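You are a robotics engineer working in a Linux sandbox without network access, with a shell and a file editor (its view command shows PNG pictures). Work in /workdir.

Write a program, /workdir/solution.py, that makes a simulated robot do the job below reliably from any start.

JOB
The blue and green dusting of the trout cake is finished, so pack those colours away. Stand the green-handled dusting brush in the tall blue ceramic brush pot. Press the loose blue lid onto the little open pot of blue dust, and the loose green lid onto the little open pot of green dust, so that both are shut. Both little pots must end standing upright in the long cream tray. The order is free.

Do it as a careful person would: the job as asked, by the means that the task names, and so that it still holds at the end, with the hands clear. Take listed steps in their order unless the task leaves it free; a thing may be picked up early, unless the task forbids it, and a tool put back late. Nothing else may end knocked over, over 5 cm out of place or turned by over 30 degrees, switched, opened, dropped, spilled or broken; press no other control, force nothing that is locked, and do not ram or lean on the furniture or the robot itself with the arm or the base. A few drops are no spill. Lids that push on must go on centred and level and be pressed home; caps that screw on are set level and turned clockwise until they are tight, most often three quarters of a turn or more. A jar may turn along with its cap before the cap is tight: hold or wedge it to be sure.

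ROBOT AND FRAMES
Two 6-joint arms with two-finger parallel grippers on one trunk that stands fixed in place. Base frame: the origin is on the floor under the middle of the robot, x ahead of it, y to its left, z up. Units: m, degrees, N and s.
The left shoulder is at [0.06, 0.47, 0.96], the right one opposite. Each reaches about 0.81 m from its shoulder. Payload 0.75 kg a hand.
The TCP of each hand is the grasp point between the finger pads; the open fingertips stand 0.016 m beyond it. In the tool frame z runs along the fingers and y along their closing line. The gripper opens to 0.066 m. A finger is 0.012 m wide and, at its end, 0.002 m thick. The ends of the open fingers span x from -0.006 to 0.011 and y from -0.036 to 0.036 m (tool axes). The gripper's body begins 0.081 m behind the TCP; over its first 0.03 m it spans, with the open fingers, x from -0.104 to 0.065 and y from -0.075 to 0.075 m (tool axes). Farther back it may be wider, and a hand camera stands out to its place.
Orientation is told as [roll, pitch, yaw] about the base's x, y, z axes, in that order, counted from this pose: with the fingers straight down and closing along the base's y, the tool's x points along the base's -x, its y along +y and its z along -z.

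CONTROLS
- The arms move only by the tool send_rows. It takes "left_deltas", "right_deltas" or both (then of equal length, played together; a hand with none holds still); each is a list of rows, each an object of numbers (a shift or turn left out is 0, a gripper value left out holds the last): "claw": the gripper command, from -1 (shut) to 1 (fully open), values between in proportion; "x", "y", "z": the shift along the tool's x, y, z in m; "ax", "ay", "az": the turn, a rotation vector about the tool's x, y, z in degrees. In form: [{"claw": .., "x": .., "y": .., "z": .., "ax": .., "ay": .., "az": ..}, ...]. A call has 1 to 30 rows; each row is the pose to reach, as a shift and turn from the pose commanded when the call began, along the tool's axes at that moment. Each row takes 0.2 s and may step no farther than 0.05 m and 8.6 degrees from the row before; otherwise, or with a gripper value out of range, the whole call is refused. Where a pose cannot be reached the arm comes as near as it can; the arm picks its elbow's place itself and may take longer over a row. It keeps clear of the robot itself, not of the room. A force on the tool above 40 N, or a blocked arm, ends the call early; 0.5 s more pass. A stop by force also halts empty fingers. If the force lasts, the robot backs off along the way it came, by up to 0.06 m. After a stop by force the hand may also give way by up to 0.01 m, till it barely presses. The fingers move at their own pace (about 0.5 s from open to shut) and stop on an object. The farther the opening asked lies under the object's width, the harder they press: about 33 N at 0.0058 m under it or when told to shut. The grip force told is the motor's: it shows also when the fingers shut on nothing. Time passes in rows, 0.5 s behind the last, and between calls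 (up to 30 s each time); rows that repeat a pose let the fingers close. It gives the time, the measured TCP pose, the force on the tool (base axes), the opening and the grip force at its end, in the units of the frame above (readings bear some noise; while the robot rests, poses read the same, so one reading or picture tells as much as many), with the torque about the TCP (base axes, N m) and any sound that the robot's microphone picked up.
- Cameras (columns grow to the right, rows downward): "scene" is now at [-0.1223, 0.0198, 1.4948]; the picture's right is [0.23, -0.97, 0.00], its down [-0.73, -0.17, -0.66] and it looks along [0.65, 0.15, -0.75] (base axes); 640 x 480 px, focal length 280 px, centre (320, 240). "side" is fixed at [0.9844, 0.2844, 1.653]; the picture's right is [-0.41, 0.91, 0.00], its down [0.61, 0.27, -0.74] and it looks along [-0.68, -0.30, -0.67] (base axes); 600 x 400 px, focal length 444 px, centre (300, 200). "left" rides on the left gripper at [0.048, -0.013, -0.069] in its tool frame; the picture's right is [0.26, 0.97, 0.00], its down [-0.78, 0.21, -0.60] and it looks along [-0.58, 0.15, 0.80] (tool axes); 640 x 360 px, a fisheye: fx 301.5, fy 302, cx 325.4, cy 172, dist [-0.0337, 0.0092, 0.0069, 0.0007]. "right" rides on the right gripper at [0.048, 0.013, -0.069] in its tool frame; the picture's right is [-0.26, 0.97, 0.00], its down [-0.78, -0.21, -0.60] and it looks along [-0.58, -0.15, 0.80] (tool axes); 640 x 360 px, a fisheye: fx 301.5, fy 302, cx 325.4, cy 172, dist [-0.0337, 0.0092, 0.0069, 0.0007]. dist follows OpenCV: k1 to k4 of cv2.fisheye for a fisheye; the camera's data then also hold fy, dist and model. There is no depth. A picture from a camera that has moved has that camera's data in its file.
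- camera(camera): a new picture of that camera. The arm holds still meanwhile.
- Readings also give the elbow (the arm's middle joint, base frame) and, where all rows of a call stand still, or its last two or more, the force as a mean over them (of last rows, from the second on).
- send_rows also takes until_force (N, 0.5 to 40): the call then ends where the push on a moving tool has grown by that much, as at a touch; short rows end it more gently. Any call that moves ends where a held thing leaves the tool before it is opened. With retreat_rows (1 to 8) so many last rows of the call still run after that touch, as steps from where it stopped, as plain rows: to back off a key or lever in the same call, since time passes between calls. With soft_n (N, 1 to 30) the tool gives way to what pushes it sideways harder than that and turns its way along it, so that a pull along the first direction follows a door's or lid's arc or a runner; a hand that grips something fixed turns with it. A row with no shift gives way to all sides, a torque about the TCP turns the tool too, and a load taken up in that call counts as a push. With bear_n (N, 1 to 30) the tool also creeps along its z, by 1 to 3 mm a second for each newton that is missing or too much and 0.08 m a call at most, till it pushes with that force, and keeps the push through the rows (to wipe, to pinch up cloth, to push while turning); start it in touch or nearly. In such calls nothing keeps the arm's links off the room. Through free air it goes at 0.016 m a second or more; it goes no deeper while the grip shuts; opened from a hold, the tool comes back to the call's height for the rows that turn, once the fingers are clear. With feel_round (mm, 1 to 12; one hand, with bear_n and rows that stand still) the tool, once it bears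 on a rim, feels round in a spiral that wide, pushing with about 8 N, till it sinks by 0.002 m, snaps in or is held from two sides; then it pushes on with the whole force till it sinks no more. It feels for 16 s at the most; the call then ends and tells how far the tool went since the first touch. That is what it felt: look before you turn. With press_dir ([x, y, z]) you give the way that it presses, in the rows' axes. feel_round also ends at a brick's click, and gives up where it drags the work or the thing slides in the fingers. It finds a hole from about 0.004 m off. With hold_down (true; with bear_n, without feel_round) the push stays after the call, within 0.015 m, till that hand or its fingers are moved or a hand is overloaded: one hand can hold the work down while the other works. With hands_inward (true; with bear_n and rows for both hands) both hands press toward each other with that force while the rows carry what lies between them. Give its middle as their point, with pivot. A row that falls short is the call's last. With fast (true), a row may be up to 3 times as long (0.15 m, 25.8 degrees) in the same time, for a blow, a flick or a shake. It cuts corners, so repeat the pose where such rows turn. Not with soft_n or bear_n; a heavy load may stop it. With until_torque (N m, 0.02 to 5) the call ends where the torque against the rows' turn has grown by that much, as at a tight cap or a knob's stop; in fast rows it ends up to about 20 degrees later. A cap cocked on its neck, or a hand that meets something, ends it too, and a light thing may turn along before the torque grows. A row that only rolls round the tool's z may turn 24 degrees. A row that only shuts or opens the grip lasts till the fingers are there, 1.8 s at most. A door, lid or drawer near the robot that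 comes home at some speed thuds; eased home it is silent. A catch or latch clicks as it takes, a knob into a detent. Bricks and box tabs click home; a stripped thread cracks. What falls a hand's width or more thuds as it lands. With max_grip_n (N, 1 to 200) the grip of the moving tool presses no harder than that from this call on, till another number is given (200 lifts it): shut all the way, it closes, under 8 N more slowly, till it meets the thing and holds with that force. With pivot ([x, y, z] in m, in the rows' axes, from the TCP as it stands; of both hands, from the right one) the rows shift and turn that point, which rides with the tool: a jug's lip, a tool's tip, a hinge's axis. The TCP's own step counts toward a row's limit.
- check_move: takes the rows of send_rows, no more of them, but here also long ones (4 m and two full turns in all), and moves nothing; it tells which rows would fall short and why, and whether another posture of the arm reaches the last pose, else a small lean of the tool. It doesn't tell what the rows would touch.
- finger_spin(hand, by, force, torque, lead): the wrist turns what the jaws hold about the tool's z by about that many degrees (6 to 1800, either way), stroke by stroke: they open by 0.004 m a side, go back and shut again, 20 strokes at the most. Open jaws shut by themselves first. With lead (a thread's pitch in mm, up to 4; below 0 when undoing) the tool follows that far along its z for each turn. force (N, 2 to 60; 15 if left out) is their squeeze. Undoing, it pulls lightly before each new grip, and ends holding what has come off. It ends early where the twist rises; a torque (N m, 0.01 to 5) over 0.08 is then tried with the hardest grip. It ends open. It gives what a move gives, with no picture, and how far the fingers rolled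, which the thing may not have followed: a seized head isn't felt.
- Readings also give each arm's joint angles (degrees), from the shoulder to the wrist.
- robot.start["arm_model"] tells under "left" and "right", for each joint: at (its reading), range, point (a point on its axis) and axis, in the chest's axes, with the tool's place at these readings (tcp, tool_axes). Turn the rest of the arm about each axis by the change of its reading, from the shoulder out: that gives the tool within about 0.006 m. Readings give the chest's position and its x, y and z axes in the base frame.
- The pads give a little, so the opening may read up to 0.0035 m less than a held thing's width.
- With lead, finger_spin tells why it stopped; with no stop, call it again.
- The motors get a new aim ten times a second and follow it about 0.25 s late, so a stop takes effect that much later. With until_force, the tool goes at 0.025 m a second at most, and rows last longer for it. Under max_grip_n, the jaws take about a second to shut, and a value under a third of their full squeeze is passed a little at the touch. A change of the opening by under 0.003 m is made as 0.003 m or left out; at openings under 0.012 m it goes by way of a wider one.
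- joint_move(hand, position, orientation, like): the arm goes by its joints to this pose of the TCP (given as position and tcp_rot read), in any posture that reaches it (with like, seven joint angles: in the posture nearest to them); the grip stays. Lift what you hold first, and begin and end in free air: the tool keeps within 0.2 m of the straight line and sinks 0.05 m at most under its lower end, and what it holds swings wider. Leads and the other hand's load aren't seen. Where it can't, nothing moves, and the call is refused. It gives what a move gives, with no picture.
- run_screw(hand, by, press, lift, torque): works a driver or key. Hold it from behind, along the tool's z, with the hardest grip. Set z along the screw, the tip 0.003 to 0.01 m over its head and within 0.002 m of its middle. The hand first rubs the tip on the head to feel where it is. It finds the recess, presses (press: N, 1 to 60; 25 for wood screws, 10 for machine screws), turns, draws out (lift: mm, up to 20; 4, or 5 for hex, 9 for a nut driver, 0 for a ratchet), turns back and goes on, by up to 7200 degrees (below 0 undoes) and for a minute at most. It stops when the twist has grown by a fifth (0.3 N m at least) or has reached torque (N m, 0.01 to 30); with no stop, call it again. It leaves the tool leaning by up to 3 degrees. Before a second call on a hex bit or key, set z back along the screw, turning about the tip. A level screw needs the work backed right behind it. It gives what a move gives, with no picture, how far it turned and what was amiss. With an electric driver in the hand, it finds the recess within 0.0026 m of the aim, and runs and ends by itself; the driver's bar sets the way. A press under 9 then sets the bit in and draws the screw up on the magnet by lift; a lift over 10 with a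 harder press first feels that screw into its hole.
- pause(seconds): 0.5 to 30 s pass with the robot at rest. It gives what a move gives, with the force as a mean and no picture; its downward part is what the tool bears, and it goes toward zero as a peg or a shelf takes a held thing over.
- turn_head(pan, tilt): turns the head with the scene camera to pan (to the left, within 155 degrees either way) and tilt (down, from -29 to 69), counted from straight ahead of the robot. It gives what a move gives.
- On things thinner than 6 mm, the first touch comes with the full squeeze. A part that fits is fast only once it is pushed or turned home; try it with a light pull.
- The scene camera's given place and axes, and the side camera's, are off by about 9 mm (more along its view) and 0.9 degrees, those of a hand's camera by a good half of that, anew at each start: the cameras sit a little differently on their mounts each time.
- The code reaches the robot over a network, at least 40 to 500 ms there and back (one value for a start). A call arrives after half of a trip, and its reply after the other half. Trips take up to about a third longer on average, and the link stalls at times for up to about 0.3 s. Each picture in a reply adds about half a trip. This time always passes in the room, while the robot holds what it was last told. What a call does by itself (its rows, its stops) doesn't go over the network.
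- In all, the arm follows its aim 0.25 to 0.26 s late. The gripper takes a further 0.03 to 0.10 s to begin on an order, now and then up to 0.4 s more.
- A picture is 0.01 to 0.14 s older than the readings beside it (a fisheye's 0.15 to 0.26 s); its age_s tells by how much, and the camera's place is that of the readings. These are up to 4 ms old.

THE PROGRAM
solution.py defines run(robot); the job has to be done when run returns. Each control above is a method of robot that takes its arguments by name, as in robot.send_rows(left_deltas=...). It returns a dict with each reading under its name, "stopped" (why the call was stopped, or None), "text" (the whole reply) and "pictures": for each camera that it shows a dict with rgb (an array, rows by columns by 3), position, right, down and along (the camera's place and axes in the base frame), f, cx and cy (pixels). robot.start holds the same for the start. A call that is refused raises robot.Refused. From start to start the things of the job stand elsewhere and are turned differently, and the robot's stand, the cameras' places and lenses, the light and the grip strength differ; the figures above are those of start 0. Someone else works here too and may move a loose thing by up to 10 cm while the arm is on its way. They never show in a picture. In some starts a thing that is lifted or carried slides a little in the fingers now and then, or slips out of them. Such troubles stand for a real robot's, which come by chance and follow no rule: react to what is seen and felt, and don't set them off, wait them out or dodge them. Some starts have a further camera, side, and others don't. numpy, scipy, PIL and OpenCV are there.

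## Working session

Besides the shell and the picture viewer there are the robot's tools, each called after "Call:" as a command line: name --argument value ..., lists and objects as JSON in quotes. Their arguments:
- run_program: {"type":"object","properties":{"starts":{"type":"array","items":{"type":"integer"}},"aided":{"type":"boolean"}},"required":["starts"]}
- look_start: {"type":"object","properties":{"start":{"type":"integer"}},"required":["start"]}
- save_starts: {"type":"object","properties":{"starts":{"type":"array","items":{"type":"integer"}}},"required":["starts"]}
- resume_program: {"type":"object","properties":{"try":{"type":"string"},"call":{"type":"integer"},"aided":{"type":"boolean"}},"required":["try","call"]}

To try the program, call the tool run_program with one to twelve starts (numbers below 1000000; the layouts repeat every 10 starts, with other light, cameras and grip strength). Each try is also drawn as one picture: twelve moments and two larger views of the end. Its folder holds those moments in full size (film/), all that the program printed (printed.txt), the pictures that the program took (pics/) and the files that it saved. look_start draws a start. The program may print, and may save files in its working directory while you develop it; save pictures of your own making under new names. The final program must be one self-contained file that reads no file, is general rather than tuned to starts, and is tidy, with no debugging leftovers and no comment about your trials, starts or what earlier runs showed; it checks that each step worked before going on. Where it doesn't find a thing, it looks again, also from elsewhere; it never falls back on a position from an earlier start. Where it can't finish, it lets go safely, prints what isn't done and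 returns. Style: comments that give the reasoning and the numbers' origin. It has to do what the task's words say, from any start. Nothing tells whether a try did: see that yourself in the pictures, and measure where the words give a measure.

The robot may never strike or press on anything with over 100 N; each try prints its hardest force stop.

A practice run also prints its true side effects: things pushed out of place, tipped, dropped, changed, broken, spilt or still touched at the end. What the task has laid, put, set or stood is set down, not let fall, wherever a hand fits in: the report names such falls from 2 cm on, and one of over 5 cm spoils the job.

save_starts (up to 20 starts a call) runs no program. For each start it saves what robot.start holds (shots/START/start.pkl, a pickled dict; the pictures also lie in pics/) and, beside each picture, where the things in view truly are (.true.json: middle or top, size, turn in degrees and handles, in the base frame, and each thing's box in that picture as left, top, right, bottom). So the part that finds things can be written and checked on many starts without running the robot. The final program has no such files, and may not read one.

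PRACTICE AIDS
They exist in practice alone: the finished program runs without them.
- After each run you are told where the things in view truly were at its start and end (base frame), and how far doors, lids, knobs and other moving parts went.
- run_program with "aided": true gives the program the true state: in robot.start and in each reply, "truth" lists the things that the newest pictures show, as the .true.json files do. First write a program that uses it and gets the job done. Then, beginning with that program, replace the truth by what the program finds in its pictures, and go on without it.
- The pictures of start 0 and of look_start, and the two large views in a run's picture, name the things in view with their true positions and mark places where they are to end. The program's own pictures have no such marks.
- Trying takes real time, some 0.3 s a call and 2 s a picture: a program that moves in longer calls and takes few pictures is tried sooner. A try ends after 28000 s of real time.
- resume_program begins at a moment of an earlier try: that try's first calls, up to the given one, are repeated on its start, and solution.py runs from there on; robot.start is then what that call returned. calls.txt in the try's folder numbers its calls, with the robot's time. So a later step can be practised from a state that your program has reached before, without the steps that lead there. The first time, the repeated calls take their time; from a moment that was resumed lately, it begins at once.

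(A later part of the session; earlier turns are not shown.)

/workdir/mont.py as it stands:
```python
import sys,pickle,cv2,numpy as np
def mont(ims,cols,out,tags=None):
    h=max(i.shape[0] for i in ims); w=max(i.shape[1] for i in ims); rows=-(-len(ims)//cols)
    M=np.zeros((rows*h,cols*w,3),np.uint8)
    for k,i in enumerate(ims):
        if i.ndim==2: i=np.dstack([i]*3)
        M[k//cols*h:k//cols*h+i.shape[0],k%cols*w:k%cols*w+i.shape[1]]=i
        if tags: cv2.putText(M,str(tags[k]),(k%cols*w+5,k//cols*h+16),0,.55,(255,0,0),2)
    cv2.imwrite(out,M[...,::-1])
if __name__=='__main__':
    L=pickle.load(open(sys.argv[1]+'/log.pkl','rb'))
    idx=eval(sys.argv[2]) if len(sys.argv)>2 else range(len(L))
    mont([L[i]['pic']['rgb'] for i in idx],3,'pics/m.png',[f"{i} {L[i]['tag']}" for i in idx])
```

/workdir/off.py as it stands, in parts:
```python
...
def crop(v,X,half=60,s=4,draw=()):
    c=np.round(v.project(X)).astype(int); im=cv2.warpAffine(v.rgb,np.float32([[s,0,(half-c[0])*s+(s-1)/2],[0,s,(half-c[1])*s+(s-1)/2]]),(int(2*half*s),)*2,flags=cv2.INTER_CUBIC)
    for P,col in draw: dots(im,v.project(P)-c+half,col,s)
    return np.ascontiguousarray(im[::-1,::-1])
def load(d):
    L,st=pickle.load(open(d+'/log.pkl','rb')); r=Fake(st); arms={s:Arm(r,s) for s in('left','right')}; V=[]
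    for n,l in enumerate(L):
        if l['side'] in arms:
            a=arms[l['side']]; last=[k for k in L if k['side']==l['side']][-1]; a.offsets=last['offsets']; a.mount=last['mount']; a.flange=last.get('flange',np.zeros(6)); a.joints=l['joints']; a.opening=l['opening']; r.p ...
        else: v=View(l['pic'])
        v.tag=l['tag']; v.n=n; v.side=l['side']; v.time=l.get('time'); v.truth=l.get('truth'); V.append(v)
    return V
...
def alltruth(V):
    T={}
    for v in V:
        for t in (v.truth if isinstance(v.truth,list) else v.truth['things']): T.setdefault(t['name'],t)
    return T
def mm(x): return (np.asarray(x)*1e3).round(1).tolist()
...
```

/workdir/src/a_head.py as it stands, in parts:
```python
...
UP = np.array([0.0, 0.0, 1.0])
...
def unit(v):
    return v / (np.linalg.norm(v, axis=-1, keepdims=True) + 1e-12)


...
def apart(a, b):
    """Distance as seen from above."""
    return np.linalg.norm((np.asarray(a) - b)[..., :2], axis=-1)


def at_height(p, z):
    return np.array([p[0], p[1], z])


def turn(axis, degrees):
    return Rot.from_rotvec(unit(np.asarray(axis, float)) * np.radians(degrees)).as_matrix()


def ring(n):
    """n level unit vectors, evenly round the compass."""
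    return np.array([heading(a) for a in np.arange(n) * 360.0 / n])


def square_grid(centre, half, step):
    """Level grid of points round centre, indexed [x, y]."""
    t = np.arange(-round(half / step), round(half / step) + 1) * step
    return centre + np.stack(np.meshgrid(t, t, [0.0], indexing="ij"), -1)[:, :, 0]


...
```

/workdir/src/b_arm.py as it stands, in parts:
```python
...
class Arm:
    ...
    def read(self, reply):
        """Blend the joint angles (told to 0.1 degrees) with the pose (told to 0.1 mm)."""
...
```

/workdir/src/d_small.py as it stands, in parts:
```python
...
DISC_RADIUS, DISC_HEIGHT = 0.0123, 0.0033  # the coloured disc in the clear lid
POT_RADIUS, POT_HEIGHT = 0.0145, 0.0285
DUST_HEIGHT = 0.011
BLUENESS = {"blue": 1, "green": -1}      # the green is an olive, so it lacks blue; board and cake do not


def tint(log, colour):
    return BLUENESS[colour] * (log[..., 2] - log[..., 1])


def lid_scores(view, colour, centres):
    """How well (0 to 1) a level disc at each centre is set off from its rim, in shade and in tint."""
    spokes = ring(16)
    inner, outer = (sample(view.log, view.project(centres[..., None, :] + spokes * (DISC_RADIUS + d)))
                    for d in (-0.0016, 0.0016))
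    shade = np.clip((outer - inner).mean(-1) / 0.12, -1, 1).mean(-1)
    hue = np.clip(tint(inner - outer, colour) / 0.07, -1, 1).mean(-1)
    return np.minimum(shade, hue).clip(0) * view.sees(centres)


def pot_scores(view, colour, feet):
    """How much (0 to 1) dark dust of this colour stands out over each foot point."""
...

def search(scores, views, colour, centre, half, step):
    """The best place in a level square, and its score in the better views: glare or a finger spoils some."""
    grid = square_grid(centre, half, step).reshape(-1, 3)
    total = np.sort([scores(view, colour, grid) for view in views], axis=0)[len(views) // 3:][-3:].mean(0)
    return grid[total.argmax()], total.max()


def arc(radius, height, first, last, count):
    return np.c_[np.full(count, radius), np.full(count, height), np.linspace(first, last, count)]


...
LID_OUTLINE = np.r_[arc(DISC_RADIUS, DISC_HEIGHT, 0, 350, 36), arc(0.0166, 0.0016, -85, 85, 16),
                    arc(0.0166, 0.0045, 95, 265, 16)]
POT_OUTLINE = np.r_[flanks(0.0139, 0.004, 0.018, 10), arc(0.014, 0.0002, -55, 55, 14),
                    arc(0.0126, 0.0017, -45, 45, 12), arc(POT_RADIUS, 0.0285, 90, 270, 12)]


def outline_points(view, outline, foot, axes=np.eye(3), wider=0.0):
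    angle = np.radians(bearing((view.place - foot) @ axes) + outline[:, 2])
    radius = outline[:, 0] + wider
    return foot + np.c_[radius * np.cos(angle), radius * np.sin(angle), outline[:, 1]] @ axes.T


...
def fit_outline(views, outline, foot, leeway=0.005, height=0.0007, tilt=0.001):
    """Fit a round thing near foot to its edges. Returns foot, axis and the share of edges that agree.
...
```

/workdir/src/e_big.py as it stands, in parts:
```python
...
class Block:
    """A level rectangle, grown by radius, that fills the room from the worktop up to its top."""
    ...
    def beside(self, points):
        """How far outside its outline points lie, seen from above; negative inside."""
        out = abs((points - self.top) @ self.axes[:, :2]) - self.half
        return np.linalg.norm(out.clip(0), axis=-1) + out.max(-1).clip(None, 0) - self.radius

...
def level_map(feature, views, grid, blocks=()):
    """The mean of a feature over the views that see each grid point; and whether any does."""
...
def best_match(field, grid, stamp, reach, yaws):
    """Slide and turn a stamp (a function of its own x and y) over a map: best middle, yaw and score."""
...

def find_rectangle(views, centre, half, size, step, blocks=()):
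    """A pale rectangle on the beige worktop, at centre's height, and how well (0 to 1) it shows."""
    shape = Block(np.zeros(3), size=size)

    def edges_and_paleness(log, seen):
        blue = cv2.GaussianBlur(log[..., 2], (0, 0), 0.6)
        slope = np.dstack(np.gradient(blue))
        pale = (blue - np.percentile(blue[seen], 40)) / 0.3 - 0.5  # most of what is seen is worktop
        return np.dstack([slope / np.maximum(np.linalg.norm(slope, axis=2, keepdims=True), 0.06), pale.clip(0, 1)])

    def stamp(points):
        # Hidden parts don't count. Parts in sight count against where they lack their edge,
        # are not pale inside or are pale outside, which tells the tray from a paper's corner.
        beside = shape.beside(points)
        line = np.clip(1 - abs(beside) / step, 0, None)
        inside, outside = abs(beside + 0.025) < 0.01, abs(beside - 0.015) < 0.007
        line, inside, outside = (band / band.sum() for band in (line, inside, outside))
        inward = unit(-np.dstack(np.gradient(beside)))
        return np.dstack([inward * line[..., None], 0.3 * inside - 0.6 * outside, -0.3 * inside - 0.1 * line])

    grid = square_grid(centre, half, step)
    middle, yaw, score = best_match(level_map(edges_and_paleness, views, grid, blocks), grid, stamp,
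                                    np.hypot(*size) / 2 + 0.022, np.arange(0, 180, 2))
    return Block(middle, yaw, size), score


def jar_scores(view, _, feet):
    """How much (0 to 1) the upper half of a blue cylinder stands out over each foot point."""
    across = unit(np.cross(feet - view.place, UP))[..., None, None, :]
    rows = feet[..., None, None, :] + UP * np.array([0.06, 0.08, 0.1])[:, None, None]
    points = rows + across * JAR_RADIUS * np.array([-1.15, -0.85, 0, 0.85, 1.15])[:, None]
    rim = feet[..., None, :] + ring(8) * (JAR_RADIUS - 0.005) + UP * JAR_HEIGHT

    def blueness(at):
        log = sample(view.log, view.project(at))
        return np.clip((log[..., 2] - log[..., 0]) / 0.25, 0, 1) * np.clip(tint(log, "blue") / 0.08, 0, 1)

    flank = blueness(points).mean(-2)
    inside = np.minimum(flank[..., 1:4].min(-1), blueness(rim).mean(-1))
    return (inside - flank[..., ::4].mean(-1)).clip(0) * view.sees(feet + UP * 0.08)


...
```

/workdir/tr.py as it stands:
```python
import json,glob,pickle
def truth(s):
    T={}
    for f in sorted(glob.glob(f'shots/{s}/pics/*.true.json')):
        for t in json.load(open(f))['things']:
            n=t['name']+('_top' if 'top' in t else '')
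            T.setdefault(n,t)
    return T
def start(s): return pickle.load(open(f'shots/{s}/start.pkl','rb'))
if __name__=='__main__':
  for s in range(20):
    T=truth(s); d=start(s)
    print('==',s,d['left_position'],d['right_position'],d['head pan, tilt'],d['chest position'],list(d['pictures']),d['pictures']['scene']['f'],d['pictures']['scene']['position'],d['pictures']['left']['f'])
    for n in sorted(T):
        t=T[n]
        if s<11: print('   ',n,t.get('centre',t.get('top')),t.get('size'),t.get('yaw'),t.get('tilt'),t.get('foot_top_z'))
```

View /workdir/pics/m.png

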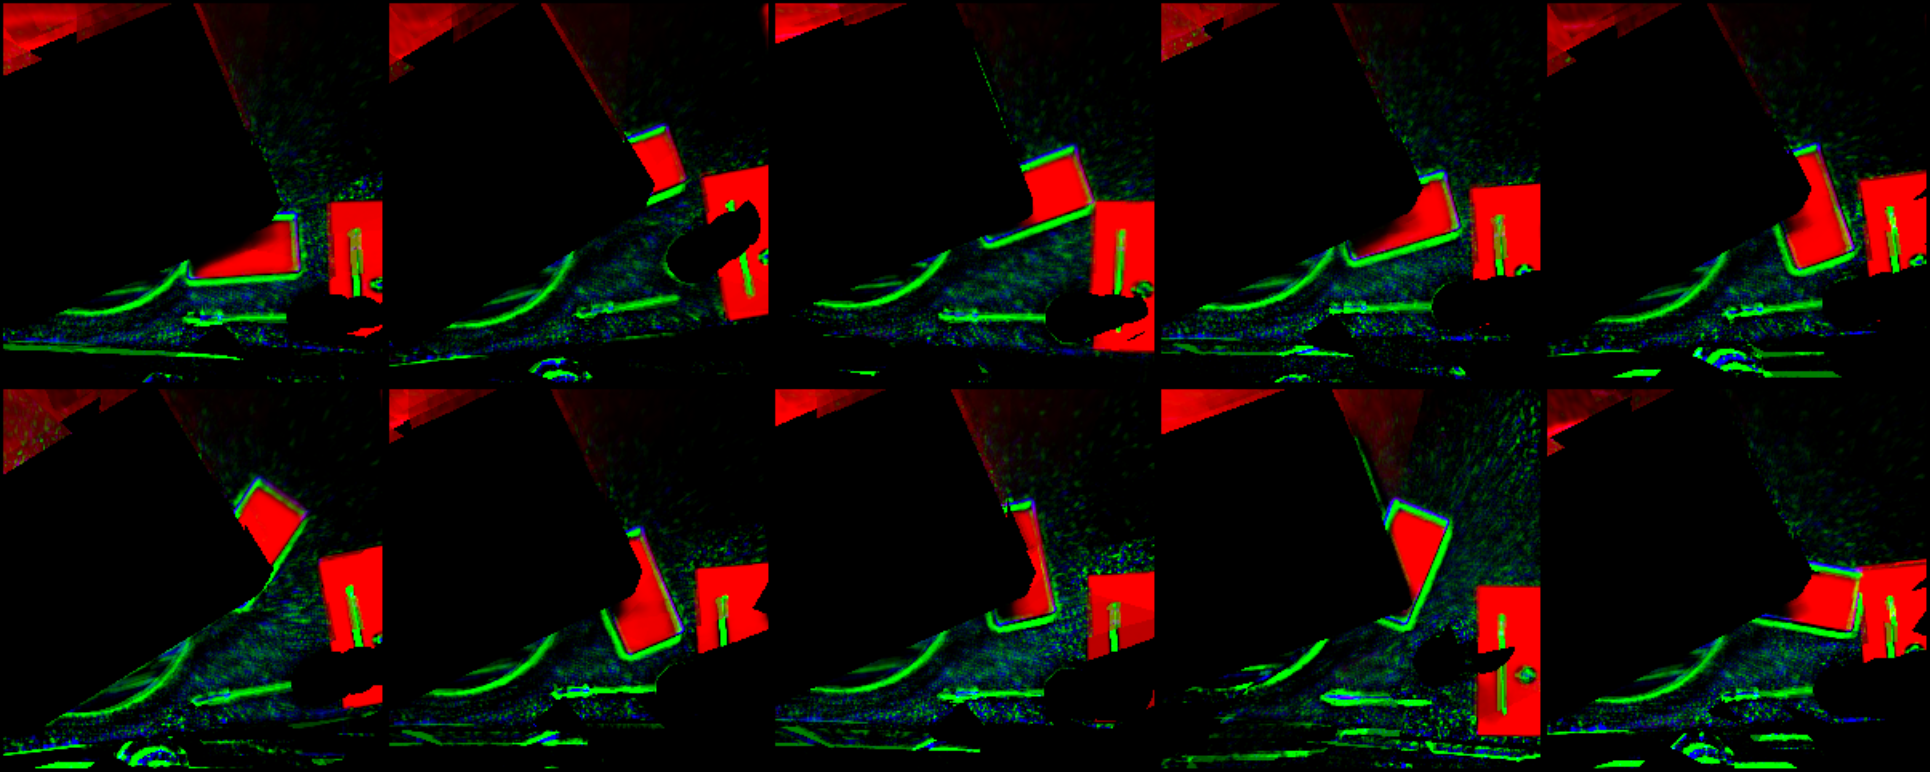

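```bash
cd /workdir && cat > t9.py <<'E'
from off import *
from scipy.optimize import linprog
D=pickle.load(open('tray.pkl','rb')); shape=Block(np.zeros(3),size=TRAY_SIZE); step=.003
offsets=square_grid(np.zeros(3),.145,step); R=[]
for s,F,G,c,y in D:
    f=np.pad(F,[(len(offsets)//2,)*2]*2+[(0,0)]); X=[];N=[]
    for yaw in y+np.arange(0,180,3):
        b=shape.beside(offsets@turn(UP,yaw)); n=lambda a:(a/a.sum()).astype(np.float32)
        line,ins,out,rim=n(np.clip(1-abs(b)/step,0,None)),n(b<-.02),n(abs(b-.015)<.007),n(abs(b)<.014); inw=unit(-np.dstack(np.gradient(b))).astype(np.float32)
        m=lambda ch,k:cv2.matchTemplate(np.ascontiguousarray(f[...,ch]),k,cv2.TM_CCORR)
        x=np.dstack([m(0,inw[...,0]*line)+m(1,inw[...,1]*line),m(2,ins),m(2,out),m(3,rim),m(3,ins),m(5,ins),m(5,line)])
        if yaw==y: pos=x.reshape(-1,7)[apart(G,c).argmin()]
        far=(apart(G,c)>.03)|(abs((yaw-y+90)%180-90)>15); X.append(x[far&((x[...,0]>.08)|(x[...,3]>.08))])
    R.append((s,pos,np.concatenate(X)))
for w in ([1,.3,-.6,0,0,-.3,-.1],[1,.5,-1,1,-1,-.5,-.2],[1,.6,-1,1.5,-1,-.6,-.3],[1,.6,-1,1.5,0,-.6,-.3],[1,1,-1,2,0,-1,-.3],[1,1,-1.5,2,-1,-1,-.3],[1,.6,-1,2,0,-.6,-.6],[1,1,-1,2,0,-1,-.6]):
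    print(w); print(np.array([(p@w,(X@w).max()) for s,p,X in R]).T.round(2))
E
python3 t9.py
```

```text
[1, 0.3, -0.6, 0, 0, -0.3, -0.1]
[[0.43 0.3  0.37 0.42 0.56 0.29 0.48 0.41 0.39 0.3 ]
 [0.23 0.25 0.18 0.2  0.29 0.28 0.28 0.21 0.24 0.22]]
[1, 0.5, -1, 1, -1, -0.5, -0.2]
[[0.54 0.35 0.5  0.53 0.68 0.39 0.59 0.54 0.54 0.36]
 [0.19 0.2  0.25 0.2  0.32 0.22 0.26 0.25 0.3  0.17]]
[1, 0.6, -1, 1.5, -1, -0.6, -0.3]
[[0.57 0.35 0.54 0.55 0.71 0.42 0.62 0.58 0.59 0.38]
 [0.22 0.17 0.28 0.2  0.32 0.22 0.25 0.27 0.34 0.18]]
[1, 0.6, -1, 1.5, 0, -0.6, -0.3]
[[0.57 0.35 0.54 0.55 0.71 0.42 0.62 0.58 0.6  0.38]
 [0.22 0.19 0.28 0.21 0.35 0.25 0.31 0.28 0.36 0.21]]
[1, 1, -1, 2, 0, -1, -0.3]
[[0.57 0.4  0.64 0.59 0.79 0.5  0.69 0.65 0.69 0.45]
 [0.27 0.2  0.37 0.24 0.4  0.29 0.33 0.33 0.42 0.27]]
[1, 1, -1.5, 2, -1, -1, -0.3]
[[0.57 0.4  0.62 0.58 0.79 0.48 0.69 0.65 0.67 0.41]
 [0.26 0.19 0.32 0.23 0.35 0.27 0.26 0.31 0.38 0.21]]
[1, 0.6, -1, 2, 0, -0.6, -0.6]
[[0.51 0.27 0.44 0.47 0.59 0.36 0.51 0.49 0.52 0.3 ]
 [0.2  0.14 0.18 0.17 0.21 0.16 0.19 0.2  0.31 0.15]]
[1, 1, -1, 2, 0, -1, -0.6]
[[0.39 0.27 0.43 0.39 0.57 0.35 0.48 0.46 0.5  0.28]
 [0.19 0.13 0.18 0.15 0.17 0.13 0.18 0.16 0.28 0.14]]
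```

```bash
cd /workdir && python3 - <<'E'
s=open('src/e_big.py').read()
a=s.index('def find_rectangle'); b=s.index('def jar_scores')
s=s[:a]+'''def find_rectangle(views, grid, size, walled=False, blocks=()):
    """A pale rectangle on the beige worktop, at the grid's height, and how well (0 to 1) it shows."""
    shape, step = Block(np.zeros(3), size=size), grid[1, 0, 0] - grid[0, 0, 0]

    def edges_paleness_grooves(log, seen):
        blue = cv2.GaussianBlur(log[..., 2], (0, 0), 0.6)
        slope = np.dstack(np.gradient(blue))
        slope /= np.maximum(np.linalg.norm(slope, axis=2, keepdims=True), 0.06)
        pale = (blue - np.percentile(blue[seen], 40)) / 0.25 - 0.4  # most of what is seen is worktop
        groove = ndimage.black_tophat(log.mean(2), 5) / 0.08 - 0.3
        return np.dstack([slope, pale.clip(0, 1), groove.clip(0, 1)])

    def stamp(points):
        # Hidden parts don't count. Parts in sight count against where they lack their edge, are
        # dull inside or pale outside. The shade on its walls tells the tray from a paper's corner.
        beside = shape.beside(points)
        bands = np.clip(1 - abs(beside) / step, 0, 1), beside < -0.02, abs(beside - 0.015) < 0.007, abs(beside) < 0.014
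        line, inside, outside, wall = (band / band.sum() for band in bands)
        return np.dstack([unit(-np.dstack(np.gradient(beside))) * line[..., None], 0.6 * walled * inside - outside,
                          2 * walled * wall, -0.1 * line - walled * (0.6 * inside + 0.5 * line)])

    field = level_map(edges_paleness_grooves, views, grid, blocks)
    middle, yaw, score = best_match(field, grid, stamp, np.hypot(*size) / 2 + 0.022, np.arange(0, 180, 2))
    return Block(middle, yaw, size), score


'''+s[b:]
open('src/e_big.py','w').write(s)

s=open('src/d_small.py').read()
s=s.replace('''def lid_scores(view, colour, centres):
    """How well (0 to 1) a level disc at each centre is set off from its rim, in shade and in tint."""
    spokes = ring(16)
''','''def lid_scores(view, colour, feet):
    """How well (0 to 1) a lid's disc over each foot point is set off from its rim, in shade and in tint."""
    spokes, centres = ring(16), feet + UP * DISC_HEIGHT
''')
s=s.replace('''def search(scores, views, colour, centre, half, step):
    """The best place in a level square, and its score in the better views: glare or a finger spoils some."""
    grid = square_grid(centre, half, step).reshape(-1, 3)
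''','''def shut_pot_scores(view, colour, feet):
    return (pot_scores(view, colour, feet) + lid_scores(view, colour, feet + UP * SHUT_LID)) / 2


def search(scores, views, colour, grid):
    """The best of these places, and its score in the better views: glare or a finger spoils some."""
    grid = grid.reshape(-1, 3)
''')
s=s.replace('''DUST_HEIGHT = 0.011
''','''DUST_HEIGHT = 0.011
SHUT_LID = 0.0248                        # a shut lid's lower edge over the pot's foot
''')
s=s.replace('''arc(POT_RADIUS, 0.0285, 90, 270, 12)]
''','''arc(POT_RADIUS, 0.0285, 90, 270, 12)]
SHUT_POT_OUTLINE = np.r_[POT_OUTLINE[POT_OUTLINE[:, 1] < 0.015], LID_OUTLINE + [0, SHUT_LID, 0]]
''')
open('src/d_small.py','w').write(s)
E
ls runs | tail -40 | tr '\n' ' '
cat > t7.py <<'E'
from off import *
ims=[]
for d in sorted(glob.glob('runs/01[1-4]*')):
    try: V=load(d)
    except Exception as e: continue
    for v in V:
        if v.tag in('after','pulled','on'):
            T=alltruth([v]); 
            c=min(BLUENESS,key=lambda c:apart(T[c+' dust pot']['centre'],v.tip) if c+' dust pot' in T else 9)
            if c+' dust pot' not in T: continue
            p=np.array(T[c+' dust pot']['centre']); top=float(open(d+'/printed.txt').read().split()[1])
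            f,q=search(shut_pot_scores,[v],c,square_grid(at_height(p,top+.049),.04,.002))
            g,_,sh=fit_outline([v],SHUT_POT_OUTLINE,f)
            print(d,v.tag,c,round(q,2),pot_scores(v,c,g[None]),lid_scores(v,c,g[None]+UP*SHUT_LID),mm(g-f),round(sh,2))
            ims.append(crop(v,g+UP*.015,70,3,[(outline_points(v,SHUT_POT_OUTLINE,g),(255,0,0))]))
mont(ims[:16],4,'pics/m.png')
E
python3 t7.py
```

```text
002_start0 003_start0 004_start0 004_start2 004_start4 005_start7 006_start7 007_start0 007_start13 007_start2 007_start7 008_start0 008_start13 008_start2 009_start0 010_start0 011_start0 012_start0 013_start0 014_start13 015_start1 015_start10 015_start12 015_start14 015_start15 015_start3 015_start6 015_start7 015_start8 015_start9 runs/014_start13 on green 0.61 [0.3965] [0.2856] [-4.2, -1.9, 0.4] 0.51
```

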